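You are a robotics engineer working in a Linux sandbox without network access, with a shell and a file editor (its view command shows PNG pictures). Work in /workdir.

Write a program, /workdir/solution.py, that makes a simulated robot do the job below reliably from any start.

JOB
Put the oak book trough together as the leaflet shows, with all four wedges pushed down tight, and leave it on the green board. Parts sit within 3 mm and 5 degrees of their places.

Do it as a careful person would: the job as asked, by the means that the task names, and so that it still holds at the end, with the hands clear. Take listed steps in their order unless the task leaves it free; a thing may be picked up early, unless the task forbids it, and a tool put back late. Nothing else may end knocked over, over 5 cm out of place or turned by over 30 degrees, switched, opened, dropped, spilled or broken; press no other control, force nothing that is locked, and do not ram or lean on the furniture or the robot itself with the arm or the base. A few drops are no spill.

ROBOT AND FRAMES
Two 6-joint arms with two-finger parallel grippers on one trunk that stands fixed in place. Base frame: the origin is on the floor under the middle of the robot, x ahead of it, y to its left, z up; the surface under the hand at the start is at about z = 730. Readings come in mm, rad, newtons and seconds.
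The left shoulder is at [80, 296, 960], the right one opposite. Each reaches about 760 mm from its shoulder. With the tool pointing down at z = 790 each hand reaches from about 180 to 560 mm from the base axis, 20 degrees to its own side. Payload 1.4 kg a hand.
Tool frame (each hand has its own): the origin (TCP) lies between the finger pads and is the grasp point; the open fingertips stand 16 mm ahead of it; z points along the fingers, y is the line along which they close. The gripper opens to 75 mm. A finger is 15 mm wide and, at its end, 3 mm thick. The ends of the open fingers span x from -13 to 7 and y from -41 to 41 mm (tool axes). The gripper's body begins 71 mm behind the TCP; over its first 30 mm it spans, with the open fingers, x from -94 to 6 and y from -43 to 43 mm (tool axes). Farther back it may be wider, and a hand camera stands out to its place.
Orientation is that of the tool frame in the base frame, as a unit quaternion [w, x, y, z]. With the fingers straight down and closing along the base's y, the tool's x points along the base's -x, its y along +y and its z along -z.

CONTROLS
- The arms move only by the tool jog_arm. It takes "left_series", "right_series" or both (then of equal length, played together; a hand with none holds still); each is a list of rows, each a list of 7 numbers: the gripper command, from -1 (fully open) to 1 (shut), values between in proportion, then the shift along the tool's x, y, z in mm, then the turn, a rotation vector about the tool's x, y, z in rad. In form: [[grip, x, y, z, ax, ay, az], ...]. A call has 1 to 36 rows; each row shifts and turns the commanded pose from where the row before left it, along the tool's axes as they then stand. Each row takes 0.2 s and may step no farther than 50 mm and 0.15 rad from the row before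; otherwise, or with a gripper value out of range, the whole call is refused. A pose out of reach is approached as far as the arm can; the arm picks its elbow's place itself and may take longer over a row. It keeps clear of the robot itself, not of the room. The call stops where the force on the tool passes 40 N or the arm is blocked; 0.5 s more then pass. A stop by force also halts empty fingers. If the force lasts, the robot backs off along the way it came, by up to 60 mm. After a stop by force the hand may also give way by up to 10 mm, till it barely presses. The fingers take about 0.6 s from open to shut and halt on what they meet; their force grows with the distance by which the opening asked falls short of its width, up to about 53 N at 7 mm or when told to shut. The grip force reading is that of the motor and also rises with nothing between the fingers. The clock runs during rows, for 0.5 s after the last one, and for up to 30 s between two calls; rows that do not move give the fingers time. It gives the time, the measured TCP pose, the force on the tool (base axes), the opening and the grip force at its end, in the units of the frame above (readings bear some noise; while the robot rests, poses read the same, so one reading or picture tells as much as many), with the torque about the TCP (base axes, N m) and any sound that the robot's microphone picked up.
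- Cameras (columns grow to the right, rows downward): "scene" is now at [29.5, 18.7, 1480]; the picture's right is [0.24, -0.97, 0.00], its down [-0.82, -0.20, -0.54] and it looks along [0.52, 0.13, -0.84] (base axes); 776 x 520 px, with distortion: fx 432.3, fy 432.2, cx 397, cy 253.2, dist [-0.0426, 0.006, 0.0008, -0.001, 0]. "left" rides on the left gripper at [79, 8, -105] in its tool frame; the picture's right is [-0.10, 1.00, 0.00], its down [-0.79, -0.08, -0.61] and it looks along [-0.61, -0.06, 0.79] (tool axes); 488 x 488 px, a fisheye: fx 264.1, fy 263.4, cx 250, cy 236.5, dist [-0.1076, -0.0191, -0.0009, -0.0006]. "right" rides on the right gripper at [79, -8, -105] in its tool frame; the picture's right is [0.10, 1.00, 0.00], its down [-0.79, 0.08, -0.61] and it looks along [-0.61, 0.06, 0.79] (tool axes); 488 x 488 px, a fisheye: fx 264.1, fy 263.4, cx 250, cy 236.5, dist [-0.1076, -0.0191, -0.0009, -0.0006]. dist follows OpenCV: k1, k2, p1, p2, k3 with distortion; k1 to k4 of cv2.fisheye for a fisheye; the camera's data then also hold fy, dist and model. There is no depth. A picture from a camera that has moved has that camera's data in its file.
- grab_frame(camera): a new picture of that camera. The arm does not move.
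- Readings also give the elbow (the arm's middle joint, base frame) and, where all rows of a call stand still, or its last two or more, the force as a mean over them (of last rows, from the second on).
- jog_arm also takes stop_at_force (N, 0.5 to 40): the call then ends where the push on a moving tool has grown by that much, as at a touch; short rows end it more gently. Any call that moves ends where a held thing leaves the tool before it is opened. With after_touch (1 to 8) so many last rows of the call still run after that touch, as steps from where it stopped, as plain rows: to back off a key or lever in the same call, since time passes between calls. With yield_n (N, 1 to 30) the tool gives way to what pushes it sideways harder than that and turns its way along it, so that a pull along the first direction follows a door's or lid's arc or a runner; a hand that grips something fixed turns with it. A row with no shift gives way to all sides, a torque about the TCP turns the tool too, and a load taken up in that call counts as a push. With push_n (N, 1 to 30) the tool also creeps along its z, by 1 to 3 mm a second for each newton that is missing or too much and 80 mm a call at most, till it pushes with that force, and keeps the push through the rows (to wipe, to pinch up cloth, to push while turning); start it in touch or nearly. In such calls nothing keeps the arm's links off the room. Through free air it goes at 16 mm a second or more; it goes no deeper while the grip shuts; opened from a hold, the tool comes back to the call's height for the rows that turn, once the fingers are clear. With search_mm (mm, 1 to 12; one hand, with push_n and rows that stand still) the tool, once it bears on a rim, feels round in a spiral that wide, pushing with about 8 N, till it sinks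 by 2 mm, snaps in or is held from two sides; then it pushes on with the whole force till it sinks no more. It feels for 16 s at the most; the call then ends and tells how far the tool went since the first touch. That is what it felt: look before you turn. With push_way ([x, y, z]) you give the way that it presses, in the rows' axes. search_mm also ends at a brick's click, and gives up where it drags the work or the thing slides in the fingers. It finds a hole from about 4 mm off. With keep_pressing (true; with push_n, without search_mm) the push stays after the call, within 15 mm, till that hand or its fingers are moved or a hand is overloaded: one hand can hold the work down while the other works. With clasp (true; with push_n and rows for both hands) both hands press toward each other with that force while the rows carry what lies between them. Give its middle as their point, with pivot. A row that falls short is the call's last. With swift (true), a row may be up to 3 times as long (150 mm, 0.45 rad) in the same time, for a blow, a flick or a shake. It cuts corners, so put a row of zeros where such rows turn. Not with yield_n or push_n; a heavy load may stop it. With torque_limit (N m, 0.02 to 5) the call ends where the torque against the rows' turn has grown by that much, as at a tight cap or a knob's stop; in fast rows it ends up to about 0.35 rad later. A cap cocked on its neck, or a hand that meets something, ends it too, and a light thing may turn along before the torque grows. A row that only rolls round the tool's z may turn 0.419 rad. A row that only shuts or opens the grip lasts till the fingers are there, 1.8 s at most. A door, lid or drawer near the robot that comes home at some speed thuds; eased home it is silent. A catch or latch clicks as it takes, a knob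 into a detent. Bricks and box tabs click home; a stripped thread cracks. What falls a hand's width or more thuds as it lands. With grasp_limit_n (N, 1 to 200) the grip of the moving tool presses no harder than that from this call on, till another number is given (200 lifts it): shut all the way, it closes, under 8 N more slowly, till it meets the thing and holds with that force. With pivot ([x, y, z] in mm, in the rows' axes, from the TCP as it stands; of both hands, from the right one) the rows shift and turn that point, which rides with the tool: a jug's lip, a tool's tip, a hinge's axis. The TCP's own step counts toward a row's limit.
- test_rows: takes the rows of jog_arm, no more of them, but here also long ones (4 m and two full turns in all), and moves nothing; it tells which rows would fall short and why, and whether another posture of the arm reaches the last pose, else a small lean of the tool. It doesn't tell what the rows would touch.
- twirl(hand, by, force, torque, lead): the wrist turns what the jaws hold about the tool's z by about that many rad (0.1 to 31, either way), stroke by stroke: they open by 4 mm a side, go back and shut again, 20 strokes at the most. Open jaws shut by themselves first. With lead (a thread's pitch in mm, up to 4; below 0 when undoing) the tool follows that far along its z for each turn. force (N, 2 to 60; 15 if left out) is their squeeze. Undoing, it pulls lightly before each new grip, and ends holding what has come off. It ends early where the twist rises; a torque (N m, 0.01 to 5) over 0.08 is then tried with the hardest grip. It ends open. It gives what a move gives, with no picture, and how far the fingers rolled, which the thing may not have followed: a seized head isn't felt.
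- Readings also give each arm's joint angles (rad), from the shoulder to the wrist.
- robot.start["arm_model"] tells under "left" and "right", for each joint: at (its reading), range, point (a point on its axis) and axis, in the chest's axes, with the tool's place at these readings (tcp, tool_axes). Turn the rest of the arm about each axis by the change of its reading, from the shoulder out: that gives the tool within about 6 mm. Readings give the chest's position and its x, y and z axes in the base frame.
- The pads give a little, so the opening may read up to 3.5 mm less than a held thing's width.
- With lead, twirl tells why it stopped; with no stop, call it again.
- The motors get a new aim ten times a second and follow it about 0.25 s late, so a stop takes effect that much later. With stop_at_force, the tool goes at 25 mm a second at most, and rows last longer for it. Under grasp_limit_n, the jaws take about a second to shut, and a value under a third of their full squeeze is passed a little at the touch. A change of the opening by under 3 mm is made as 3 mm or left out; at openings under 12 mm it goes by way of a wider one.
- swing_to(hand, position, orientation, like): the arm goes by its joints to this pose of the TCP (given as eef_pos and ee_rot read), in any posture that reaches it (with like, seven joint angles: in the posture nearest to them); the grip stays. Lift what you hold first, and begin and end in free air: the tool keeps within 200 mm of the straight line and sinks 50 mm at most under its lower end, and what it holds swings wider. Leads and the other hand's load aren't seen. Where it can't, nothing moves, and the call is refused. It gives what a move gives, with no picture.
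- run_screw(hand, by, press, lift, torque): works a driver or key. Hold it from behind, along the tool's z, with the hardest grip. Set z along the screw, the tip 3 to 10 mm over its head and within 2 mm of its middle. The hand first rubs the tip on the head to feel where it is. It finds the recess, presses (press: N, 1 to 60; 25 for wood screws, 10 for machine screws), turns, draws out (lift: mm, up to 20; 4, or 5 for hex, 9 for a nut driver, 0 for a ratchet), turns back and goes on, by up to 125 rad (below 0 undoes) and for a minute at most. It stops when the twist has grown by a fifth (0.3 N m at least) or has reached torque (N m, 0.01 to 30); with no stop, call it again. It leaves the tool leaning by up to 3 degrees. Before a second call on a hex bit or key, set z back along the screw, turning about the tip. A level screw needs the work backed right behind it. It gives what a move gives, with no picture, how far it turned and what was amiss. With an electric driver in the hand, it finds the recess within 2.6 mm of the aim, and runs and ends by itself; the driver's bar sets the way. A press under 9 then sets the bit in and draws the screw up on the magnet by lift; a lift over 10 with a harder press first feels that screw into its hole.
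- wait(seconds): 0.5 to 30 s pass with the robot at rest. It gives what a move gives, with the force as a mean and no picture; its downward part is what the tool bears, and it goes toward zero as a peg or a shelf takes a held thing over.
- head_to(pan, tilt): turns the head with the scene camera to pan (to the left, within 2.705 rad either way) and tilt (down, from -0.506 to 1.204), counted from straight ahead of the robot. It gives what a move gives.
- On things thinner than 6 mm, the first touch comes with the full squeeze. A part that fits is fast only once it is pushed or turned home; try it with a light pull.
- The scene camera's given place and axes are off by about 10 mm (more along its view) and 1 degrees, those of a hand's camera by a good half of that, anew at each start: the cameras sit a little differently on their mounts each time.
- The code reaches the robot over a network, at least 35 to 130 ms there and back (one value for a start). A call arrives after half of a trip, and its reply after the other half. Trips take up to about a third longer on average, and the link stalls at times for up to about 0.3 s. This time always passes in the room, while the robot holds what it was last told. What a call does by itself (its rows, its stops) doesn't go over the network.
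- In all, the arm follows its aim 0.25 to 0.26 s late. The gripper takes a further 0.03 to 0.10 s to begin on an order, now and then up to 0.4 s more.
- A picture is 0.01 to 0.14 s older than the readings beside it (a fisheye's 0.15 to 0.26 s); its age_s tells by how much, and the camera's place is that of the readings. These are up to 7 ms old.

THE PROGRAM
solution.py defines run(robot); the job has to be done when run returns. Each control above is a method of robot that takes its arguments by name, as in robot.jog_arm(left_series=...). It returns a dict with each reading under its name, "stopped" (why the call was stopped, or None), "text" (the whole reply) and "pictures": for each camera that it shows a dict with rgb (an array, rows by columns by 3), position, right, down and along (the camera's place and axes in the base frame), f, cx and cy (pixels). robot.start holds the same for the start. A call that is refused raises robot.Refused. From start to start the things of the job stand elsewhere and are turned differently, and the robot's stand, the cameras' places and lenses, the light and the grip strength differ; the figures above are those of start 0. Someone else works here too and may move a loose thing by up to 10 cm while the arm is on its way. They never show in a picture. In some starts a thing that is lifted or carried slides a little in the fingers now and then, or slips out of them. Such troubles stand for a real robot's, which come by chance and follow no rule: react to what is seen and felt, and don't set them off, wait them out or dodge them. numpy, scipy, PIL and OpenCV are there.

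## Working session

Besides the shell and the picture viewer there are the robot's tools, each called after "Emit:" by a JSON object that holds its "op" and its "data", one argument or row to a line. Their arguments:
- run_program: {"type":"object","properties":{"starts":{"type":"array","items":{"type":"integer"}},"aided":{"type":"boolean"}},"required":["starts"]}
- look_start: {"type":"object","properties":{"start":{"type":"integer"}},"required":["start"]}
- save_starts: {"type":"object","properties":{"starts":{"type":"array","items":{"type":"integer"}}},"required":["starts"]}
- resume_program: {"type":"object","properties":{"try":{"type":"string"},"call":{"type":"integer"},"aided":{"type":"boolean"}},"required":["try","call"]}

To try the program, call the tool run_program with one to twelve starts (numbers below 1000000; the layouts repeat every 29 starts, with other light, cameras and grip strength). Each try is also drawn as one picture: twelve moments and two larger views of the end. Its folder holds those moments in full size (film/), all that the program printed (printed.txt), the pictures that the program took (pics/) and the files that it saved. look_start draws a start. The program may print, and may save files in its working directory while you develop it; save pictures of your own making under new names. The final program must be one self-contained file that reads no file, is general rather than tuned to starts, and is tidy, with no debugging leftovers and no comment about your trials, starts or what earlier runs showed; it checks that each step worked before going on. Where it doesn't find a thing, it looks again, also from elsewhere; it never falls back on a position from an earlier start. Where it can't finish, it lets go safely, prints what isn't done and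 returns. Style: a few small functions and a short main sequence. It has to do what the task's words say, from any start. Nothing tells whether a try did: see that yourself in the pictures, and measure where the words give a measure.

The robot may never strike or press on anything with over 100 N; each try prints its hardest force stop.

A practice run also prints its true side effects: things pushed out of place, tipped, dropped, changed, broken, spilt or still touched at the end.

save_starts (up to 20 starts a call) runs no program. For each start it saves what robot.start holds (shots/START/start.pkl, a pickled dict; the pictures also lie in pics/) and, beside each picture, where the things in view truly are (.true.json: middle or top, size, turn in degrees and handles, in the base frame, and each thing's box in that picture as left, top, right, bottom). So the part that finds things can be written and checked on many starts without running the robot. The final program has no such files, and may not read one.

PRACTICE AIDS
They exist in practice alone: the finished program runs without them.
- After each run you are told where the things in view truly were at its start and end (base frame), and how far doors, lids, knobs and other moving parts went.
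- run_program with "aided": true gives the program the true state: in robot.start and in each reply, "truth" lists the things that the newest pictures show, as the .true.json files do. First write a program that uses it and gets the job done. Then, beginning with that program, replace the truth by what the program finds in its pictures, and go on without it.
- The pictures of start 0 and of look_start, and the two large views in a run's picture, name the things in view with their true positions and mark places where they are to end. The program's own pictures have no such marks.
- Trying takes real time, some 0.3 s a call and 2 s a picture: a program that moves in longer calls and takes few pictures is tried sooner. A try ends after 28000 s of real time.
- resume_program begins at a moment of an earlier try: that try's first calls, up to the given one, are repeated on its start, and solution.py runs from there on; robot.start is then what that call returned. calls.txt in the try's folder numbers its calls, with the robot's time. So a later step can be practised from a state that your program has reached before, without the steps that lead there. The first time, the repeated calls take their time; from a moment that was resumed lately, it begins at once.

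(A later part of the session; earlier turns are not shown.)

Emit:
{"op": "run_program", "data": {
  "starts": [40,41,42,43,44,45,46,47,48,49,50,51],
  "aided": true
}}

```text
start 40: the program crashed; ended at 32 s after 14 calls; force stops 0; side effects: none; picture: runs/029_start40/film.png
truly, at the start (base frame, mm): green board top [530.0, 100.0, 740.0], turned -90.0 degrees; trough shelf middle [565.0, 100.0, 749.0], turned -90.0 degrees; trough rail middle [425.0, 100.0, 762.0], turned -90.0 degrees; trough end middle [560.0, 345.0, 808.0], turned -90.0 degrees; dark wedge middle [470.0, -235.0, 777.0], turned -90.0 degrees; dark wedge middle [510.0, -235.0, 777.0], turned -90.0 degrees; trough end middle [560.0, -145.0, 808.0], turned -90.0 degrees; dark wedge middle [550.0, -235.0, 777.0], turned -90.0 degrees; dark wedge middle [590.0, -235.0, 777.0], turned -90.0 degrees; book trough parts board middle [530.0, 100.0, 735.0], turned -90.0 degrees; turned knob middle [675.0, -562.0, 923.0], turned -90.0 degrees; split spindle middle [664.0, -485.0, 812.0], turned -90.0 degrees; spindle middle [675.0, -610.0, 826.0], turned -90.0 degrees; top rail middle [675.0, -680.0, 896.0], turned -90.0 degrees; spindle middle [675.0, -657.0, 826.0], turned -90.0 degrees; wedge block middle [530.0, -235.0, 755.0], turned -90.0 degrees
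truly, at the end (base frame, mm): green board top [530.0, 100.0, 740.0], turned -90.0 degrees; trough shelf middle [565.0, 100.0, 749.0], turned -90.0 degrees; trough rail middle [425.0, 100.0, 762.0], turned -90.0 degrees; trough end middle [560.0, 345.0, 808.0], turned -90.0 degrees; dark wedge middle [470.0, -235.0, 777.0], turned -90.0 degrees; dark wedge middle [510.0, -235.0, 777.0], turned -90.0 degrees; trough end middle [560.0, -145.0, 808.0], turned -90.0 degrees; dark wedge middle [550.0, -235.0, 777.0], turned -90.0 degrees; dark wedge middle [590.0, -235.0, 777.0], turned -90.0 degrees; book trough parts board middle [530.0, 100.0, 735.0], turned -90.0 degrees; book trough leaflet middle [860.0, 9.0, 863.0], turned -84.0 degrees; wedge block middle [530.0, -235.0, 755.0], turned -90.0 degrees; turned knob middle [675.0, -562.0, 923.0], turned -90.0 degrees; split spindle middle [664.0, -485.0, 812.0], turned -90.0 degrees
Traceback (most recent call last):
  File "solution.py", line 1746, in run
    try: _run(robot)
         ~~~~^^^^^^^
  File "solution.py", line 1597, in run
    assemble(bench)
    ~~~~~~~~^^^^^^^
  File "solution.py", line 1587, in assemble
    step(bench, *arguments)
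    ~~~~^^^^^^^^^^^^^^^^^^^
  File "solution.py", line 1741, in g
    f(b,*a); _cp.n+=1; checkpoint(b,str(_cp.n))
    ~^^^^^^
  File "solution.py", line 1696, in g
    log(name,*[x.name if isinstance(x,Thing) else x for x in a if isinstance(x,(Thing,int,float,str))]); return f(*a,**k)
                                                                                                                ~^^^^^^^^
  File "solution.py", line 1370, in join
    fetch(bench, right, part)
    ~~~~~^^^^^^^^^^^^^^^^^^^^
  File "solution.py", line 1213, in fetch
    take(bench, helper, part, best_grasp(bench, helper, part, part.T)[0])
    ~~~~^^^^^^^^^^^^^^^^^^^^^^^^^^^^^^^^^^^^^^^^^^^^^^^^^^^^^^^^^^^^^^^^^
  File "solution.py", line 1696, in g
    log(name,*[x.name if isinstance(x,Thing) else x for x in a if isinstance(x,(Thing,int,float,str))]); return f(*a,**k)
                                                                                                                ~^^^^^^^^
  File "solution.py", line 1120, in take
    bench.look(hand)
    ~~~~~~~~~~^^^^^^
  File "solution.py", line 1720, in _l2
    s=_l0(self,*e)
  File "solution.py", line 1677, in _l
    pickle.dump((state,[(v.camera.name,{**v.lens,'rgb':cv2.imencode('.png',v.lens['rgb'])[1]}) for v in _views]),open('k%03d.pkl'%_count[0],'wb'))
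    ~~~~~~~~~~~^^^^^^^^^^^^^^^^^^^^^^^^^^^^^^^^^^^^^^^^^^^^^^^^^^^^^^^^^^^^^^^^^^^^^^^^^^^^^^^^^^^^^^^^^^^^^^^^^^^^^^^^^^^^^^^^^^^^^^^^^^^^^^^^^^^
_pickle.PicklingError: Can't pickle <class '<run_path>.View'>: import of module '<run_path>' failed

start 41: the program crashed; ended at 36 s after 13 calls; force stops 0; side effects: none; picture: runs/029_start41/film.png
truly, at the start (base frame, mm): green board top [442.0, -38.0, 740.0], turned -91.0 degrees; trough shelf middle [477.0, -38.0, 749.0], turned -91.0 degrees; trough rail middle [337.0, -36.0, 762.0], turned -91.0 degrees; trough end middle [476.0, 207.0, 808.0], turned -91.0 degrees; dark wedge middle [377.0, -372.0, 777.0], turned -91.0 degrees; dark wedge middle [417.0, -373.0, 777.0], turned -91.0 degrees; trough end middle [468.0, -283.0, 808.0], turned -91.0 degrees; dark wedge middle [457.0, -373.0, 777.0], turned -91.0 degrees; dark wedge middle [497.0, -374.0, 777.0], turned -91.0 degrees; book trough parts board middle [442.0, -38.0, 735.0], turned -91.0 degrees; wedge block middle [437.0, -373.0, 755.0], turned -91.0 degrees; turned knob middle [575.0, -662.0, 923.0], turned -90.0 degrees; split spindle middle [564.0, -585.0, 812.0], turned -90.0 degrees
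truly, at the end (base frame, mm): green board top [442.0, -38.0, 740.0], turned -91.0 degrees; trough shelf middle [477.0, -38.0, 749.0], turned -91.0 degrees; trough rail middle [337.0, -36.0, 762.0], turned -91.0 degrees; trough end middle [476.0, 207.0, 808.0], turned -91.0 degrees; trough end middle [468.0, -283.0, 808.0], turned -91.0 degrees; book trough parts board middle [442.0, -38.0, 735.0], turned -91.0 degrees; book trough leaflet middle [760.0, -53.0, 863.0], turned -95.0 degrees; wedge block middle [437.0, -373.0, 755.0], turned -91.0 degrees
Traceback (most recent call last):
  File "solution.py", line 1746, in run
    try: _run(robot)
         ~~~~^^^^^^^
  File "solution.py", line 1597, in run
    assemble(bench)
    ~~~~~~~~^^^^^^^
  File "solution.py", line 1587, in assemble
    step(bench, *arguments)
    ~~~~^^^^^^^^^^^^^^^^^^^
  File "solution.py", line 1741, in g
    f(b,*a); _cp.n+=1; checkpoint(b,str(_cp.n))
    ~^^^^^^
  File "solution.py", line 1696, in g
    log(name,*[x.name if isinstance(x,Thing) else x for x in a if isinstance(x,(Thing,int,float,str))]); return f(*a,**k)
                                                                                                                ~^^^^^^^^
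  File "solution.py", line 1370, in join
    fetch(bench, right, part)
    ~~~~~^^^^^^^^^^^^^^^^^^^^
  File "solution.py", line 1224, in fetch
    take(bench, hand, part, grasp)
    ~~~~^^^^^^^^^^^^^^^^^^^^^^^^^^
  File "solution.py", line 1696, in g
    log(name,*[x.name if isinstance(x,Thing) else x for x in a if isinstance(x,(Thing,int,float,str))]); return f(*a,**k)
                                                                                                                ~^^^^^^^^
  File "solution.py", line 1120, in take
    bench.look(hand)
    ~~~~~~~~~~^^^^^^
  File "solution.py", line 1720, in _l2
    s=_l0(self,*e)
  File "solution.py", line 1677, in _l
    pickle.dump((state,[(v.camera.name,{**v.lens,'rgb':cv2.imencode('.png',v.lens['rgb'])[1]}) for v in _views]),open('k%03d.pkl'%_count[0],'wb'))
    ~~~~~~~~~~~^^^^^^^^^^^^^^^^^^^^^^^^^^^^^^^^^^^^^^^^^^^^^^^^^^^^^^^^^^^^^^^^^^^^^^^^^^^^^^^^^^^^^^^^^^^^^^^^^^^^^^^^^^^^^^^^^^^^^^^^^^^^^^^^^^^
_pickle.PicklingError: Can't pickle <class '<run_path>.View'>: import of module '<run_path>' failed

start 42: the program crashed; ended at 35 s after 14 calls; force stops 0; side effects: none; picture: runs/029_start42/film.png
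truly, at the start (base frame, mm): green board top [433.0, 46.0, 740.0], turned -90.0 degrees; trough shelf middle [468.0, 46.0, 749.0], turned -90.0 degrees; trough rail middle [328.0, 45.0, 762.0], turned -90.0 degrees; trough end middle [462.0, 291.0, 808.0], turned -90.0 degrees; dark wedge middle [376.0, -290.0, 777.0], turned -90.0 degrees; dark wedge middle [416.0, -290.0, 777.0], turned -90.0 degrees; trough end middle [465.0, -199.0, 808.0], turned -90.0 degrees; dark wedge middle [456.0, -289.0, 777.0], turned -90.0 degrees; dark wedge middle [496.0, -289.0, 777.0], turned -90.0 degrees; wedge block middle [436.0, -289.0, 755.0], turned -90.0 degrees; book trough parts board middle [433.0, 46.0, 735.0], turned -90.0 degrees; split spindle middle [564.0, -485.0, 812.0], turned -90.0 degrees; split spindle middle [616.0, -485.0, 812.0], turned 10.0 degrees; turned knob middle [575.0, -562.0, 923.0], turned -90.0 degrees; spindle block middle [590.0, -485.0, 741.0], turned -90.0 degrees
truly, at the end (base frame, mm): green board top [433.0, 46.0, 740.0], turned -90.0 degrees; trough shelf middle [468.0, 46.0, 749.0], turned -90.0 degrees; trough rail middle [328.0, 45.0, 762.0], turned -90.0 degrees; trough end middle [462.0, 291.0, 808.0], turned -90.0 degrees; trough end middle [465.0, -199.0, 808.0], turned -90.0 degrees; book trough parts board middle [433.0, 46.0, 735.0], turned -90.0 degrees; wedge block middle [436.0, -289.0, 755.0], turned -90.0 degrees; book trough leaflet middle [765.0, 124.0, 863.0], turned -75.0 degrees
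Traceback (most recent call last):
  File "solution.py", line 1746, in run
    try: _run(robot)
         ~~~~^^^^^^^
  File "solution.py", line 1597, in run
    assemble(bench)
    ~~~~~~~~^^^^^^^
  File "solution.py", line 1587, in assemble
    step(bench, *arguments)
    ~~~~^^^^^^^^^^^^^^^^^^^
  File "solution.py", line 1741, in g
    f(b,*a); _cp.n+=1; checkpoint(b,str(_cp.n))
    ~^^^^^^
  File "solution.py", line 1696, in g
    log(name,*[x.name if isinstance(x,Thing) else x for x in a if isinstance(x,(Thing,int,float,str))]); return f(*a,**k)
                                                                                                                ~^^^^^^^^
  File "solution.py", line 1370, in join
    fetch(bench, right, part)
    ~~~~~^^^^^^^^^^^^^^^^^^^^
  File "solution.py", line 1224, in fetch
    take(bench, hand, part, grasp)
    ~~~~^^^^^^^^^^^^^^^^^^^^^^^^^^
  File "solution.py", line 1696, in g
    log(name,*[x.name if isinstance(x,Thing) else x for x in a if isinstance(x,(Thing,int,float,str))]); return f(*a,**k)
                                                                                                                ~^^^^^^^^
  File "solution.py", line 1120, in take
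    bench.look(hand)
    ~~~~~~~~~~^^^^^^
  File "solution.py", line 1720, in _l2
    s=_l0(self,*e)
  File "solution.py", line 1677, in _l
    pickle.dump((state,[(v.camera.name,{**v.lens,'rgb':cv2.imencode('.png',v.lens['rgb'])[1]}) for v in _views]),open('k%03d.pkl'%_count[0],'wb'))
    ~~~~~~~~~~~^^^^^^^^^^^^^^^^^^^^^^^^^^^^^^^^^^^^^^^^^^^^^^^^^^^^^^^^^^^^^^^^^^^^^^^^^^^^^^^^^^^^^^^^^^^^^^^^^^^^^^^^^^^^^^^^^^^^^^^^^^^^^^^^^^^
_pickle.PicklingError: Can't pickle <class '<run_path>.View'>: import of module '<run_path>' failed

start 43: the program crashed; ended at 35 s after 15 calls; force stops 0; side effects: none; picture: runs/029_start43/film.png
truly, at the start (base frame, mm): green board top [436.0, 106.0, 740.0], turned -89.0 degrees; trough shelf middle [471.0, 107.0, 749.0], turned -89.0 degrees; trough rail middle [331.0, 104.0, 762.0], turned -89.0 degrees; trough end middle [460.0, 352.0, 808.0], turned -89.0 degrees; dark wedge middle [384.0, -230.0, 777.0], turned -89.0 degrees; dark wedge middle [424.0, -229.0, 777.0], turned -89.0 degrees; trough end middle [472.0, -138.0, 808.0], turned -89.0 degrees; dark wedge middle [464.0, -228.0, 777.0], turned -89.0 degrees; dark wedge middle [504.0, -227.0, 777.0], turned -89.0 degrees; book trough parts board middle [436.0, 106.0, 735.0], turned -89.0 degrees; turned knob middle [575.0, -612.0, 923.0], turned -90.0 degrees; split spindle middle [564.0, -535.0, 812.0], turned -90.0 degrees; wedge block middle [444.0, -229.0, 755.0], turned -89.0 degrees; split spindle middle [616.0, -535.0, 812.0], turned 10.0 degrees; spindle middle [575.0, -660.0, 826.0], turned -90.0 degrees; spindle block middle [590.0, -535.0, 741.0], turned -90.0 degrees
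truly, at the end (base frame, mm): green board top [436.0, 106.0, 740.0], turned -89.0 degrees; trough shelf middle [471.0, 107.0, 749.0], turned -89.0 degrees; trough rail middle [331.0, 104.0, 762.0], turned -89.0 degrees; trough end middle [460.0, 352.0, 808.0], turned -89.0 degrees; trough end middle [472.0, -138.0, 808.0], turned -89.0 degrees; book trough parts board middle [436.0, 106.0, 735.0], turned -89.0 degrees; book trough leaflet middle [762.0, 0.0, 863.0], turned -95.0 degrees; wedge block middle [444.0, -229.0, 755.0], turned -89.0 degrees
Traceback (most recent call last):
  File "solution.py", line 1746, in run
    try: _run(robot)
         ~~~~^^^^^^^
  File "solution.py", line 1597, in run
    assemble(bench)
    ~~~~~~~~^^^^^^^
  File "solution.py", line 1587, in assemble
    step(bench, *arguments)
    ~~~~^^^^^^^^^^^^^^^^^^^
  File "solution.py", line 1741, in g
    f(b,*a); _cp.n+=1; checkpoint(b,str(_cp.n))
    ~^^^^^^
  File "solution.py", line 1696, in g
    log(name,*[x.name if isinstance(x,Thing) else x for x in a if isinstance(x,(Thing,int,float,str))]); return f(*a,**k)
                                                                                                                ~^^^^^^^^
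  File "solution.py", line 1370, in join
    fetch(bench, right, part)
    ~~~~~^^^^^^^^^^^^^^^^^^^^
  File "solution.py", line 1224, in fetch
    take(bench, hand, part, grasp)
    ~~~~^^^^^^^^^^^^^^^^^^^^^^^^^^
  File "solution.py", line 1696, in g
    log(name,*[x.name if isinstance(x,Thing) else x for x in a if isinstance(x,(Thing,int,float,str))]); return f(*a,**k)
                                                                                                                ~^^^^^^^^
  File "solution.py", line 1120, in take
    bench.look(hand)
    ~~~~~~~~~~^^^^^^
  File "solution.py", line 1720, in _l2
    s=_l0(self,*e)
  File "solution.py", line 1677, in _l
    pickle.dump((state,[(v.camera.name,{**v.lens,'rgb':cv2.imencode('.png',v.lens['rgb'])[1]}) for v in _views]),open('k%03d.pkl'%_count[0],'wb'))
    ~~~~~~~~~~~^^^^^^^^^^^^^^^^^^^^^^^^^^^^^^^^^^^^^^^^^^^^^^^^^^^^^^^^^^^^^^^^^^^^^^^^^^^^^^^^^^^^^^^^^^^^^^^^^^^^^^^^^^^^^^^^^^^^^^^^^^^^^^^^^^^
_pickle.PicklingError: Can't pickle <class '<run_path>.View'>: import of module '<run_path>' failed

start 44: the program crashed; ended at 35 s after 13 calls; force stops 0; side effects: none; picture: runs/029_start44/film.png
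truly, at the start (base frame, mm): green board top [382.0, 92.0, 740.0], turned -89.0 degrees; trough shelf middle [417.0, 93.0, 749.0], turned -89.0 degrees; trough rail middle [277.0, 90.0, 762.0], turned -89.0 degrees; trough end middle [406.0, 338.0, 808.0], turned -89.0 degrees; dark wedge middle [329.0, -244.0, 777.0], turned -89.0 degrees; dark wedge middle [369.0, -243.0, 777.0], turned -89.0 degrees; trough end middle [417.0, -152.0, 808.0], turned -89.0 degrees; dark wedge middle [409.0, -242.0, 777.0], turned -89.0 degrees; dark wedge middle [449.0, -241.0, 777.0], turned -89.0 degrees; book trough parts board middle [382.0, 92.0, 735.0], turned -89.0 degrees; wedge block middle [389.0, -243.0, 755.0], turned -89.0 degrees; book trough leaflet middle [696.0, 169.0, 863.0], turned -95.0 degrees
truly, at the end (base frame, mm): green board top [382.0, 92.0, 740.0], turned -89.0 degrees; trough shelf middle [417.0, 93.0, 749.0], turned -89.0 degrees; trough rail middle [277.0, 90.0, 762.0], turned -89.0 degrees; trough end middle [406.0, 338.0, 808.0], turned -89.0 degrees; dark wedge middle [329.0, -244.0, 777.0], turned -89.0 degrees; dark wedge middle [369.0, -243.0, 777.0], turned -89.0 degrees; trough end middle [417.0, -152.0, 808.0], turned -89.0 degrees; dark wedge middle [409.0, -242.0, 777.0], turned -89.0 degrees; dark wedge middle [449.0, -241.0, 777.0], turned -89.0 degrees; book trough parts board middle [382.0, 92.0, 735.0], turned -89.0 degrees; wedge block middle [389.0, -243.0, 755.0], turned -89.0 degrees; book trough leaflet middle [696.0, 169.0, 863.0], turned -95.0 degrees
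Traceback (most recent call last):
  File "solution.py", line 1746, in run
    try: _run(robot)
         ~~~~^^^^^^^
  File "solution.py", line 1597, in run
    assemble(bench)
    ~~~~~~~~^^^^^^^
  File "solution.py", line 1587, in assemble
    step(bench, *arguments)
    ~~~~^^^^^^^^^^^^^^^^^^^
  File "solution.py", line 1741, in g
    f(b,*a); _cp.n+=1; checkpoint(b,str(_cp.n))
    ~^^^^^^
  File "solution.py", line 1696, in g
    log(name,*[x.name if isinstance(x,Thing) else x for x in a if isinstance(x,(Thing,int,float,str))]); return f(*a,**k)
                                                                                                                ~^^^^^^^^
  File "solution.py", line 1370, in join
    fetch(bench, right, part)
    ~~~~~^^^^^^^^^^^^^^^^^^^^
  File "solution.py", line 1224, in fetch
    take(bench, hand, part, grasp)
    ~~~~^^^^^^^^^^^^^^^^^^^^^^^^^^
  File "solution.py", line 1696, in g
    log(name,*[x.name if isinstance(x,Thing) else x for x in a if isinstance(x,(Thing,int,float,str))]); return f(*a,**k)
                                                                                                                ~^^^^^^^^
  File "solution.py", line 1111, in take
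    come_near(bench, hand, part, grasp)
    ~~~~~~~~~^^^^^^^^^^^^^^^^^^^^^^^^^^
  File "solution.py", line 1099, in come_near
    bench.look(hand)
    ~~~~~~~~~~^^^^^^
  File "solution.py", line 1720, in _l2
    s=_l0(self,*e)
  File "solution.py", line 1677, in _l
    pickle.dump((state,[(v.camera.name,{**v.lens,'rgb':cv2.imencode('.png',v.lens['rgb'])[1]}) for v in _views]),open('k%03d.pkl'%_count[0],'wb'))
    ~~~~~~~~~~~^^^^^^^^^^^^^^^^^^^^^^^^^^^^^^^^^^^^^^^^^^^^^^^^^^^^^^^^^^^^^^^^^^^^^^^^^^^^^^^^^^^^^^^^^^^^^^^^^^^^^^^^^^^^^^^^^^^^^^^^^^^^^^^^^^^
_pickle.PicklingError: Can't pickle <class '<run_path>.View'>: import of module '<run_path>' failed

start 45: the program crashed; ended at 34 s after 13 calls; force stops 0; side effects: none; picture: runs/029_start45/film.png
truly, at the start (base frame, mm): green board top [483.0, 5.0, 740.0], turned -89.0 degrees; trough shelf middle [518.0, 6.0, 749.0], turned -89.0 degrees; trough rail middle [378.0, 2.0, 762.0], turned -89.0 degrees; trough end middle [508.0, 250.0, 808.0], turned -89.0 degrees; dark wedge middle [431.0, -331.0, 777.0], turned -89.0 degrees; dark wedge middle [471.0, -331.0, 777.0], turned -89.0 degrees; trough end middle [519.0, -240.0, 808.0], turned -89.0 degrees; dark wedge middle [511.0, -330.0, 777.0], turned -89.0 degrees; dark wedge middle [551.0, -329.0, 777.0], turned -89.0 degrees; book trough parts board middle [483.0, 5.0, 735.0], turned -89.0 degrees; wedge block middle [491.0, -330.0, 755.0], turned -89.0 degrees; turned knob middle [625.0, -662.0, 923.0], turned -90.0 degrees; split spindle middle [614.0, -585.0, 812.0], turned -90.0 degrees
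truly, at the end (base frame, mm): green board top [483.0, 5.0, 740.0], turned -89.0 degrees; trough shelf middle [518.0, 6.0, 749.0], turned -89.0 degrees; trough rail middle [378.0, 2.0, 762.0], turned -89.0 degrees; trough end middle [508.0, 250.0, 808.0], turned -89.0 degrees; dark wedge middle [431.0, -331.0, 777.0], turned -89.0 degrees; trough end middle [519.0, -240.0, 808.0], turned -89.0 degrees; dark wedge middle [551.0, -329.0, 777.0], turned -89.0 degrees; book trough parts board middle [483.0, 5.0, 735.0], turned -89.0 degrees; book trough leaflet middle [802.0, -98.0, 863.0], turned -95.0 degrees; wedge block middle [491.0, -330.0, 755.0], turned -89.0 degrees
Traceback (most recent call last):
  File "solution.py", line 1746, in run
    try: _run(robot)
         ~~~~^^^^^^^
  File "solution.py", line 1597, in run
    assemble(bench)
    ~~~~~~~~^^^^^^^
  File "solution.py", line 1587, in assemble
    step(bench, *arguments)
    ~~~~^^^^^^^^^^^^^^^^^^^
  File "solution.py", line 1741, in g
    f(b,*a); _cp.n+=1; checkpoint(b,str(_cp.n))
    ~^^^^^^
  File "solution.py", line 1696, in g
    log(name,*[x.name if isinstance(x,Thing) else x for x in a if isinstance(x,(Thing,int,float,str))]); return f(*a,**k)
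                                                                                                                ~^^^^^^^^
  File "solution.py", line 1370, in join
    fetch(bench, right, part)
    ~~~~~^^^^^^^^^^^^^^^^^^^^
  File "solution.py", line 1224, in fetch
    take(bench, hand, part, grasp)
    ~~~~^^^^^^^^^^^^^^^^^^^^^^^^^^
  File "solution.py", line 1696, in g
    log(name,*[x.name if isinstance(x,Thing) else x for x in a if isinstance(x,(Thing,int,float,str))]); return f(*a,**k)
                                                                                                                ~^^^^^^^^
  File "solution.py", line 1111, in take
    come_near(bench, hand, part, grasp)
    ~~~~~~~~~^^^^^^^^^^^^^^^^^^^^^^^^^^
  File "solution.py", line 1099, in come_near
    bench.look(hand)
    ~~~~~~~~~~^^^^^^
  File "solution.py", line 1720, in _l2
    s=_l0(self,*e)
  File "solution.py", line 1677, in _l
    pickle.dump((state,[(v.camera.name,{**v.lens,'rgb':cv2.imencode('.png',v.lens['rgb'])[1]}) for v in _views]),open('k%03d.pkl'%_count[0],'wb'))
    ~~~~~~~~~~~^^^^^^^^^^^^^^^^^^^^^^^^^^^^^^^^^^^^^^^^^^^^^^^^^^^^^^^^^^^^^^^^^^^^^^^^^^^^^^^^^^^^^^^^^^^^^^^^^^^^^^^^^^^^^^^^^^^^^^^^^^^^^^^^^^^
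_pickle.PicklingError: Can't pickle <class '<run_path>.View'>: import of module '<run_path>' failed

start 46: the program crashed; ended at 34 s after 14 calls; force stops 0; side effects: none; picture: runs/029_start46/film.png
truly, at the start (base frame, mm): green board top [527.0, 101.0, 740.0], turned -89.0 degrees; trough shelf middle [562.0, 102.0, 749.0], turned -89.0 degrees; trough rail middle [422.0, 100.0, 762.0], turned -89.0 degrees; trough end middle [554.0, 347.0, 808.0], turned -89.0 degrees; dark wedge middle [471.0, -234.0, 777.0], turned -89.0 degrees; dark wedge middle [511.0, -234.0, 777.0], turned -89.0 degrees; trough end middle [560.0, -143.0, 808.0], turned -89.0 degrees; dark wedge middle [551.0, -233.0, 777.0], turned -89.0 degrees; dark wedge middle [591.0, -233.0, 777.0], turned -89.0 degrees; book trough parts board middle [527.0, 101.0, 735.0], turned -89.0 degrees; turned knob middle [675.0, -612.0, 923.0], turned -90.0 degrees; split spindle middle [664.0, -535.0, 812.0], turned -90.0 degrees; spindle middle [675.0, -660.0, 826.0], turned -90.0 degrees; wedge block middle [531.0, -234.0, 755.0], turned -89.0 degrees; top rail middle [675.0, -730.0, 896.0], turned -90.0 degrees; split spindle middle [716.0, -535.0, 812.0], turned 10.0 degrees
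truly, at the end (base frame, mm): green board top [527.0, 101.0, 740.0], turned -89.0 degrees; trough shelf middle [562.0, 102.0, 749.0], turned -89.0 degrees; trough rail middle [422.0, 100.0, 762.0], turned -89.0 degrees; trough end middle [554.0, 347.0, 808.0], turned -89.0 degrees; dark wedge middle [471.0, -234.0, 777.0], turned -89.0 degrees; dark wedge middle [511.0, -234.0, 777.0], turned -89.0 degrees; trough end middle [560.0, -143.0, 808.0], turned -89.0 degrees; dark wedge middle [551.0, -233.0, 777.0], turned -89.0 degrees; dark wedge middle [591.0, -233.0, 777.0], turned -89.0 degrees; book trough parts board middle [527.0, 101.0, 735.0], turned -89.0 degrees; book trough leaflet middle [856.0, 33.0, 863.0], turned -99.0 degrees; wedge block middle [531.0, -234.0, 755.0], turned -89.0 degrees; turned knob middle [675.0, -612.0, 923.0], turned -90.0 degrees; split spindle middle [664.0, -535.0, 812.0], turned -90.0 degrees
Traceback (most recent call last):
  File "solution.py", line 1746, in run
    try: _run(robot)
         ~~~~^^^^^^^
  File "solution.py", line 1597, in run
    assemble(bench)
    ~~~~~~~~^^^^^^^
  File "solution.py", line 1587, in assemble
    step(bench, *arguments)
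    ~~~~^^^^^^^^^^^^^^^^^^^
  File "solution.py", line 1741, in g
    f(b,*a); _cp.n+=1; checkpoint(b,str(_cp.n))
    ~^^^^^^
  File "solution.py", line 1696, in g
    log(name,*[x.name if isinstance(x,Thing) else x for x in a if isinstance(x,(Thing,int,float,str))]); return f(*a,**k)
                                                                                                                ~^^^^^^^^
  File "solution.py", line 1370, in join
    fetch(bench, right, part)
    ~~~~~^^^^^^^^^^^^^^^^^^^^
  File "solution.py", line 1213, in fetch
    take(bench, helper, part, best_grasp(bench, helper, part, part.T)[0])
    ~~~~^^^^^^^^^^^^^^^^^^^^^^^^^^^^^^^^^^^^^^^^^^^^^^^^^^^^^^^^^^^^^^^^^
  File "solution.py", line 1696, in g
    log(name,*[x.name if isinstance(x,Thing) else x for x in a if isinstance(x,(Thing,int,float,str))]); return f(*a,**k)
                                                                                                                ~^^^^^^^^
  File "solution.py", line 1120, in take
    bench.look(hand)
    ~~~~~~~~~~^^^^^^
  File "solution.py", line 1720, in _l2
    s=_l0(self,*e)
  File "solution.py", line 1677, in _l
    pickle.dump((state,[(v.camera.name,{**v.lens,'rgb':cv2.imencode('.png',v.lens['rgb'])[1]}) for v in _views]),open('k%03d.pkl'%_count[0],'wb'))
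    ~~~~~~~~~~~^^^^^^^^^^^^^^^^^^^^^^^^^^^^^^^^^^^^^^^^^^^^^^^^^^^^^^^^^^^^^^^^^^^^^^^^^^^^^^^^^^^^^^^^^^^^^^^^^^^^^^^^^^^^^^^^^^^^^^^^^^^^^^^^^^^
_pickle.PicklingError: Can't pickle <class '<run_path>.View'>: import of module '<run_path>' failed

start 47: the program crashed; ended at 36 s after 13 calls; force stops 0; side effects: none; picture: runs/029_start47/film.png
truly, at the start (base frame, mm): green board top [475.0, 85.0, 740.0], turned -89.0 degrees; trough shelf middle [510.0, 85.0, 749.0], turned -89.0 degrees; trough rail middle [370.0, 83.0, 762.0], turned -89.0 degrees; trough end middle [500.0, 330.0, 808.0], turned -89.0 degrees; dark wedge middle [421.0, -252.0, 777.0], turned -89.0 degrees; dark wedge middle [461.0, -251.0, 777.0], turned -89.0 degrees; trough end middle [509.0, -160.0, 808.0], turned -89.0 degrees; dark wedge middle [501.0, -250.0, 777.0], turned -89.0 degrees; dark wedge middle [541.0, -249.0, 777.0], turned -89.0 degrees; wedge block middle [481.0, -250.0, 755.0], turned -89.0 degrees; book trough parts board middle [475.0, 85.0, 735.0], turned -89.0 degrees
truly, at the end (base frame, mm): green board top [475.0, 85.0, 740.0], turned -89.0 degrees; trough shelf middle [510.0, 85.0, 749.0], turned -89.0 degrees; trough rail middle [370.0, 83.0, 762.0], turned -89.0 degrees; trough end middle [500.0, 330.0, 808.0], turned -89.0 degrees; trough end middle [509.0, -160.0, 808.0], turned -89.0 degrees; book trough parts board middle [475.0, 85.0, 735.0], turned -89.0 degrees; book trough leaflet middle [770.0, -32.0, 863.0], turned -90.0 degrees; wedge block middle [481.0, -250.0, 755.0], turned -89.0 degrees
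Traceback (most recent call last):
  File "solution.py", line 1746, in run
    try: _run(robot)
         ~~~~^^^^^^^
  File "solution.py", line 1597, in run
    assemble(bench)
    ~~~~~~~~^^^^^^^
  File "solution.py", line 1587, in assemble
    step(bench, *arguments)
    ~~~~^^^^^^^^^^^^^^^^^^^
  File "solution.py", line 1741, in g
    f(b,*a); _cp.n+=1; checkpoint(b,str(_cp.n))
    ~^^^^^^
  File "solution.py", line 1696, in g
    log(name,*[x.name if isinstance(x,Thing) else x for x in a if isinstance(x,(Thing,int,float,str))]); return f(*a,**k)
                                                                                                                ~^^^^^^^^
  File "solution.py", line 1370, in join
    fetch(bench, right, part)
    ~~~~~^^^^^^^^^^^^^^^^^^^^
  File "solution.py", line 1224, in fetch
    take(bench, hand, part, grasp)
    ~~~~^^^^^^^^^^^^^^^^^^^^^^^^^^
  File "solution.py", line 1696, in g
    log(name,*[x.name if isinstance(x,Thing) else x for x in a if isinstance(x,(Thing,int,float,str))]); return f(*a,**k)
                                                                                                                ~^^^^^^^^
  File "solution.py", line 1120, in take
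    bench.look(hand)
    ~~~~~~~~~~^^^^^^
  File "solution.py", line 1720, in _l2
    s=_l0(self,*e)
  File "solution.py", line 1677, in _l
    pickle.dump((state,[(v.camera.name,{**v.lens,'rgb':cv2.imencode('.png',v.lens['rgb'])[1]}) for v in _views]),open('k%03d.pkl'%_count[0],'wb'))
    ~~~~~~~~~~~^^^^^^^^^^^^^^^^^^^^^^^^^^^^^^^^^^^^^^^^^^^^^^^^^^^^^^^^^^^^^^^^^^^^^^^^^^^^^^^^^^^^^^^^^^^^^^^^^^^^^^^^^^^^^^^^^^^^^^^^^^^^^^^^^^^
_pickle.PicklingError: Can't pickle <class '<run_path>.View'>: import of module '<run_path>' failed

start 48: the program crashed; ended at 32 s after 13 calls; force stops 0; side effects: none; picture: runs/029_start48/film.png
truly, at the start (base frame, mm): green board top [440.0, 127.0, 740.0], turned -89.0 degrees; trough shelf middle [475.0, 127.0, 749.0], turned -89.0 degrees; trough rail middle [335.0, 125.0, 762.0], turned -89.0 degrees; trough end middle [467.0, 372.0, 808.0], turned -89.0 degrees; dark wedge middle [383.0, -209.0, 777.0], turned -89.0 degrees; dark wedge middle [423.0, -209.0, 777.0], turned -89.0 degrees; trough end middle [472.0, -118.0, 808.0], turned -89.0 degrees; dark wedge middle [463.0, -208.0, 777.0], turned -89.0 degrees; dark wedge middle [503.0, -208.0, 777.0], turned -89.0 degrees; turned knob middle [575.0, -562.0, 923.0], turned -90.0 degrees; split spindle middle [564.0, -485.0, 812.0], turned -90.0 degrees; spindle middle [575.0, -610.0, 826.0], turned -90.0 degrees; top rail middle [575.0, -680.0, 896.0], turned -90.0 degrees; split spindle middle [616.0, -485.0, 812.0], turned 10.0 degrees; spindle middle [575.0, -657.0, 826.0], turned -90.0 degrees; book trough parts board middle [440.0, 127.0, 735.0], turned -89.0 degrees
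truly, at the end (base frame, mm): green board top [440.0, 127.0, 740.0], turned -89.0 degrees; trough shelf middle [475.0, 127.0, 749.0], turned -89.0 degrees; trough rail middle [335.0, 125.0, 762.0], turned -89.0 degrees; trough end middle [467.0, 372.0, 808.0], turned -89.0 degrees; dark wedge middle [383.0, -209.0, 777.0], turned -89.0 degrees; dark wedge middle [423.0, -209.0, 777.0], turned -89.0 degrees; trough end middle [472.0, -118.0, 808.0], turned -89.0 degrees; dark wedge middle [463.0, -208.0, 777.0], turned -89.0 degrees; dark wedge middle [503.0, -208.0, 777.0], turned -89.0 degrees; book trough parts board middle [440.0, 127.0, 735.0], turned -89.0 degrees; book trough leaflet middle [756.0, 76.0, 863.0], turned -92.0 degrees; wedge block middle [443.0, -208.0, 755.0], turned -89.0 degrees
Traceback (most recent call last):
  File "solution.py", line 1746, in run
    try: _run(robot)
         ~~~~^^^^^^^
  File "solution.py", line 1597, in run
    assemble(bench)
    ~~~~~~~~^^^^^^^
  File "solution.py", line 1587, in assemble
    step(bench, *arguments)
    ~~~~^^^^^^^^^^^^^^^^^^^
  File "solution.py", line 1741, in g
    f(b,*a); _cp.n+=1; checkpoint(b,str(_cp.n))
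    ~^^^^^^
  File "solution.py", line 1696, in g
    log(name,*[x.name if isinstance(x,Thing) else x for x in a if isinstance(x,(Thing,int,float,str))]); return f(*a,**k)
                                                                                                                ~^^^^^^^^
  File "solution.py", line 1370, in join
    fetch(bench, right, part)
    ~~~~~^^^^^^^^^^^^^^^^^^^^
  File "solution.py", line 1224, in fetch
    take(bench, hand, part, grasp)
    ~~~~^^^^^^^^^^^^^^^^^^^^^^^^^^
  File "solution.py", line 1696, in g
    log(name,*[x.name if isinstance(x,Thing) else x for x in a if isinstance(x,(Thing,int,float,str))]); return f(*a,**k)
                                                                                                                ~^^^^^^^^
  File "solution.py", line 1111, in take
    come_near(bench, hand, part, grasp)
    ~~~~~~~~~^^^^^^^^^^^^^^^^^^^^^^^^^^
  File "solution.py", line 1099, in come_near
    bench.look(hand)
    ~~~~~~~~~~^^^^^^
  File "solution.py", line 1720, in _l2
    s=_l0(self,*e)
  File "solution.py", line 1677, in _l
    pickle.dump((state,[(v.camera.name,{**v.lens,'rgb':cv2.imencode('.png',v.lens['rgb'])[1]}) for v in _views]),open('k%03d.pkl'%_count[0],'wb'))
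    ~~~~~~~~~~~^^^^^^^^^^^^^^^^^^^^^^^^^^^^^^^^^^^^^^^^^^^^^^^^^^^^^^^^^^^^^^^^^^^^^^^^^^^^^^^^^^^^^^^^^^^^^^^^^^^^^^^^^^^^^^^^^^^^^^^^^^^^^^^^^^^
_pickle.PicklingError: Can't pickle <class '<run_path>.View'>: import of module '<run_path>' failed

start 49: the program crashed; ended at 35 s after 13 calls; force stops 0; side effects: none; picture: runs/029_start49/film.png
truly, at the start (base frame, mm): green board top [393.0, 1.0, 740.0], turned -90.0 degrees; trough shelf middle [428.0, 1.0, 749.0], turned -90.0 degrees; trough rail middle [288.0, 0.0, 762.0], turned -90.0 degrees; trough end middle [421.0, 246.0, 808.0], turned -90.0 degrees; dark wedge middle [336.0, -335.0, 777.0], turned -90.0 degrees; dark wedge middle [376.0, -334.0, 777.0], turned -90.0 degrees; trough end middle [425.0, -244.0, 808.0], turned -90.0 degrees; dark wedge middle [416.0, -334.0, 777.0], turned -90.0 degrees; dark wedge middle [456.0, -334.0, 777.0], turned -90.0 degrees; book trough parts board middle [393.0, 1.0, 735.0], turned -90.0 degrees; wedge block middle [396.0, -334.0, 755.0], turned -90.0 degrees; split spindle middle [514.0, -535.0, 812.0], turned -90.0 degrees; split spindle middle [566.0, -535.0, 812.0], turned 10.0 degrees; turned knob middle [525.0, -612.0, 923.0], turned -90.0 degrees; spindle block middle [540.0, -535.0, 741.0], turned -90.0 degrees; book trough leaflet middle [704.0, 68.0, 863.0], turned -99.0 degrees
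truly, at the end (base frame, mm): green board top [393.0, 1.0, 740.0], turned -90.0 degrees; trough shelf middle [428.0, 1.0, 749.0], turned -90.0 degrees; trough rail middle [288.0, 0.0, 762.0], turned -90.0 degrees; trough end middle [421.0, 246.0, 808.0], turned -90.0 degrees; dark wedge middle [336.0, -335.0, 777.0], turned -90.0 degrees; trough end middle [425.0, -244.0, 808.0], turned -90.0 degrees; book trough parts board middle [393.0, 1.0, 735.0], turned -90.0 degrees; book trough leaflet middle [704.0, 68.0, 863.0], turned -99.0 degrees; wedge block middle [396.0, -334.0, 755.0], turned -90.0 degrees
Traceback (most recent call last):
  File "solution.py", line 1746, in run
    try: _run(robot)
         ~~~~^^^^^^^
  File "solution.py", line 1597, in run
    assemble(bench)
    ~~~~~~~~^^^^^^^
  File "solution.py", line 1587, in assemble
    step(bench, *arguments)
    ~~~~^^^^^^^^^^^^^^^^^^^
  File "solution.py", line 1741, in g
    f(b,*a); _cp.n+=1; checkpoint(b,str(_cp.n))
    ~^^^^^^
  File "solution.py", line 1696, in g
    log(name,*[x.name if isinstance(x,Thing) else x for x in a if isinstance(x,(Thing,int,float,str))]); return f(*a,**k)
                                                                                                                ~^^^^^^^^
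  File "solution.py", line 1370, in join
    fetch(bench, right, part)
    ~~~~~^^^^^^^^^^^^^^^^^^^^
  File "solution.py", line 1224, in fetch
    take(bench, hand, part, grasp)
    ~~~~^^^^^^^^^^^^^^^^^^^^^^^^^^
  File "solution.py", line 1696, in g
    log(name,*[x.name if isinstance(x,Thing) else x for x in a if isinstance(x,(Thing,int,float,str))]); return f(*a,**k)
                                                                                                                ~^^^^^^^^
  File "solution.py", line 1120, in take
    bench.look(hand)
    ~~~~~~~~~~^^^^^^
  File "solution.py", line 1720, in _l2
    s=_l0(self,*e)
  File "solution.py", line 1677, in _l
    pickle.dump((state,[(v.camera.name,{**v.lens,'rgb':cv2.imencode('.png',v.lens['rgb'])[1]}) for v in _views]),open('k%03d.pkl'%_count[0],'wb'))
    ~~~~~~~~~~~^^^^^^^^^^^^^^^^^^^^^^^^^^^^^^^^^^^^^^^^^^^^^^^^^^^^^^^^^^^^^^^^^^^^^^^^^^^^^^^^^^^^^^^^^^^^^^^^^^^^^^^^^^^^^^^^^^^^^^^^^^^^^^^^^^^
_pickle.PicklingError: Can't pickle <class '<run_path>.View'>: import of module '<run_path>' failed

start 50: the program crashed; ended at 38 s after 14 calls; force stops 0; side effects: none; picture: runs/029_start50/film.png
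truly, at the start (base frame, mm): green board top [481.0, 29.0, 740.0], turned -90.0 degrees; trough shelf middle [516.0, 29.0, 749.0], turned -90.0 degrees; trough rail middle [376.0, 30.0, 762.0], turned -90.0 degrees; trough end middle [512.0, 274.0, 808.0], turned -90.0 degrees; dark wedge middle [418.0, -305.0, 777.0], turned -90.0 degrees; dark wedge middle [458.0, -306.0, 777.0], turned -90.0 degrees; trough end middle [509.0, -216.0, 808.0], turned -90.0 degrees; dark wedge middle [498.0, -306.0, 777.0], turned -90.0 degrees; dark wedge middle [538.0, -306.0, 777.0], turned -90.0 degrees; book trough parts board middle [481.0, 29.0, 735.0], turned -90.0 degrees; turned knob middle [625.0, -662.0, 923.0], turned -90.0 degrees; split spindle middle [614.0, -585.0, 812.0], turned -90.0 degrees; wedge block middle [478.0, -306.0, 755.0], turned -90.0 degrees; spindle middle [625.0, -710.0, 826.0], turned -90.0 degrees; split spindle middle [666.0, -585.0, 812.0], turned 10.0 degrees; top rail middle [625.0, -780.0, 896.0], turned -90.0 degrees
truly, at the end (base frame, mm): green board top [481.0, 29.0, 740.0], turned -90.0 degrees; trough shelf middle [516.0, 29.0, 749.0], turned -90.0 degrees; trough rail middle [376.0, 30.0, 762.0], turned -90.0 degrees; trough end middle [512.0, 274.0, 808.0], turned -90.0 degrees; trough end middle [509.0, -216.0, 808.0], turned -90.0 degrees; book trough parts board middle [481.0, 29.0, 735.0], turned -90.0 degrees; wedge block middle [478.0, -306.0, 755.0], turned -90.0 degrees; book trough leaflet middle [824.0, 0.0, 863.0], turned -79.0 degrees
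Traceback (most recent call last):
  File "solution.py", line 1746, in run
    try: _run(robot)
         ~~~~^^^^^^^
  File "solution.py", line 1597, in run
    assemble(bench)
    ~~~~~~~~^^^^^^^
  File "solution.py", line 1587, in assemble
    step(bench, *arguments)
    ~~~~^^^^^^^^^^^^^^^^^^^
  File "solution.py", line 1741, in g
    f(b,*a); _cp.n+=1; checkpoint(b,str(_cp.n))
    ~^^^^^^
  File "solution.py", line 1696, in g
    log(name,*[x.name if isinstance(x,Thing) else x for x in a if isinstance(x,(Thing,int,float,str))]); return f(*a,**k)
                                                                                                                ~^^^^^^^^
  File "solution.py", line 1370, in join
    fetch(bench, right, part)
    ~~~~~^^^^^^^^^^^^^^^^^^^^
  File "solution.py", line 1224, in fetch
    take(bench, hand, part, grasp)
    ~~~~^^^^^^^^^^^^^^^^^^^^^^^^^^
  File "solution.py", line 1696, in g
    log(name,*[x.name if isinstance(x,Thing) else x for x in a if isinstance(x,(Thing,int,float,str))]); return f(*a,**k)
                                                                                                                ~^^^^^^^^
  File "solution.py", line 1120, in take
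    bench.look(hand)
    ~~~~~~~~~~^^^^^^
  File "solution.py", line 1720, in _l2
    s=_l0(self,*e)
  File "solution.py", line 1677, in _l
    pickle.dump((state,[(v.camera.name,{**v.lens,'rgb':cv2.imencode('.png',v.lens['rgb'])[1]}) for v in _views]),open('k%03d.pkl'%_count[0],'wb'))
    ~~~~~~~~~~~^^^^^^^^^^^^^^^^^^^^^^^^^^^^^^^^^^^^^^^^^^^^^^^^^^^^^^^^^^^^^^^^^^^^^^^^^^^^^^^^^^^^^^^^^^^^^^^^^^^^^^^^^^^^^^^^^^^^^^^^^^^^^^^^^^^
_pickle.PicklingError: Can't pickle <class '<run_path>.View'>: import of module '<run_path>' failed

start 51: the program crashed; ended at 27 s after 13 calls; force stops 0; side effects: none; picture: runs/029_start51/film.png
truly, at the start (base frame, mm): green board top [492.0, -42.0, 740.0], turned -91.0 degrees; trough shelf middle [527.0, -42.0, 749.0], turned -91.0 degrees; trough rail middle [387.0, -40.0, 762.0], turned -91.0 degrees; trough end middle [525.0, 203.0, 808.0], turned -91.0 degrees; dark wedge middle [427.0, -376.0, 777.0], turned -91.0 degrees; dark wedge middle [467.0, -376.0, 777.0], turned -91.0 degrees; trough end middle [518.0, -287.0, 808.0], turned -91.0 degrees; dark wedge middle [507.0, -377.0, 777.0], turned -91.0 degrees; dark wedge middle [547.0, -377.0, 777.0], turned -91.0 degrees; wedge block middle [487.0, -377.0, 755.0], turned -91.0 degrees; split spindle middle [614.0, -635.0, 812.0], turned -90.0 degrees; turned knob middle [625.0, -712.0, 923.0], turned -90.0 degrees; spindle middle [625.0, -760.0, 826.0], turned -90.0 degrees; split spindle middle [666.0, -635.0, 812.0], turned 10.0 degrees; spindle block middle [640.0, -635.0, 741.0], turned -90.0 degrees; top rail middle [625.0, -830.0, 896.0], turned -90.0 degrees
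truly, at the end (base frame, mm): green board top [492.0, -42.0, 740.0], turned -91.0 degrees; trough shelf middle [527.0, -42.0, 749.0], turned -91.0 degrees; trough rail middle [387.0, -40.0, 762.0], turned -91.0 degrees; trough end middle [525.0, 203.0, 808.0], turned -91.0 degrees; trough end middle [518.0, -287.0, 808.0], turned -91.0 degrees; book trough parts board middle [492.0, -42.0, 735.0], turned -91.0 degrees; book trough leaflet middle [796.0, -133.0, 863.0], turned -90.0 degrees
Traceback (most recent call last):
  File "solution.py", line 1746, in run
    try: _run(robot)
         ~~~~^^^^^^^
  File "solution.py", line 1597, in run
    assemble(bench)
    ~~~~~~~~^^^^^^^
  File "solution.py", line 1587, in assemble
    step(bench, *arguments)
    ~~~~^^^^^^^^^^^^^^^^^^^
  File "solution.py", line 1741, in g
    f(b,*a); _cp.n+=1; checkpoint(b,str(_cp.n))
    ~^^^^^^
  File "solution.py", line 1696, in g
    log(name,*[x.name if isinstance(x,Thing) else x for x in a if isinstance(x,(Thing,int,float,str))]); return f(*a,**k)
                                                                                                                ~^^^^^^^^
  File "solution.py", line 1370, in join
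    fetch(bench, right, part)
    ~~~~~^^^^^^^^^^^^^^^^^^^^
  File "solution.py", line 1224, in fetch
    take(bench, hand, part, grasp)
    ~~~~^^^^^^^^^^^^^^^^^^^^^^^^^^
  File "solution.py", line 1696, in g
    log(name,*[x.name if isinstance(x,Thing) else x for x in a if isinstance(x,(Thing,int,float,str))]); return f(*a,**k)
                                                                                                                ~^^^^^^^^
  File "solution.py", line 1120, in take
    bench.look(hand)
    ~~~~~~~~~~^^^^^^
  File "solution.py", line 1720, in _l2
    s=_l0(self,*e)
  File "solution.py", line 1677, in _l
    pickle.dump((state,[(v.camera.name,{**v.lens,'rgb':cv2.imencode('.png',v.lens['rgb'])[1]}) for v in _views]),open('k%03d.pkl'%_count[0],'wb'))
    ~~~~~~~~~~~^^^^^^^^^^^^^^^^^^^^^^^^^^^^^^^^^^^^^^^^^^^^^^^^^^^^^^^^^^^^^^^^^^^^^^^^^^^^^^^^^^^^^^^^^^^^^^^^^^^^^^^^^^^^^^^^^^^^^^^^^^^^^^^^^^^
_pickle.PicklingError: Can't pickle <class '<run_path>.View'>: import of module '<run_path>' failed
```

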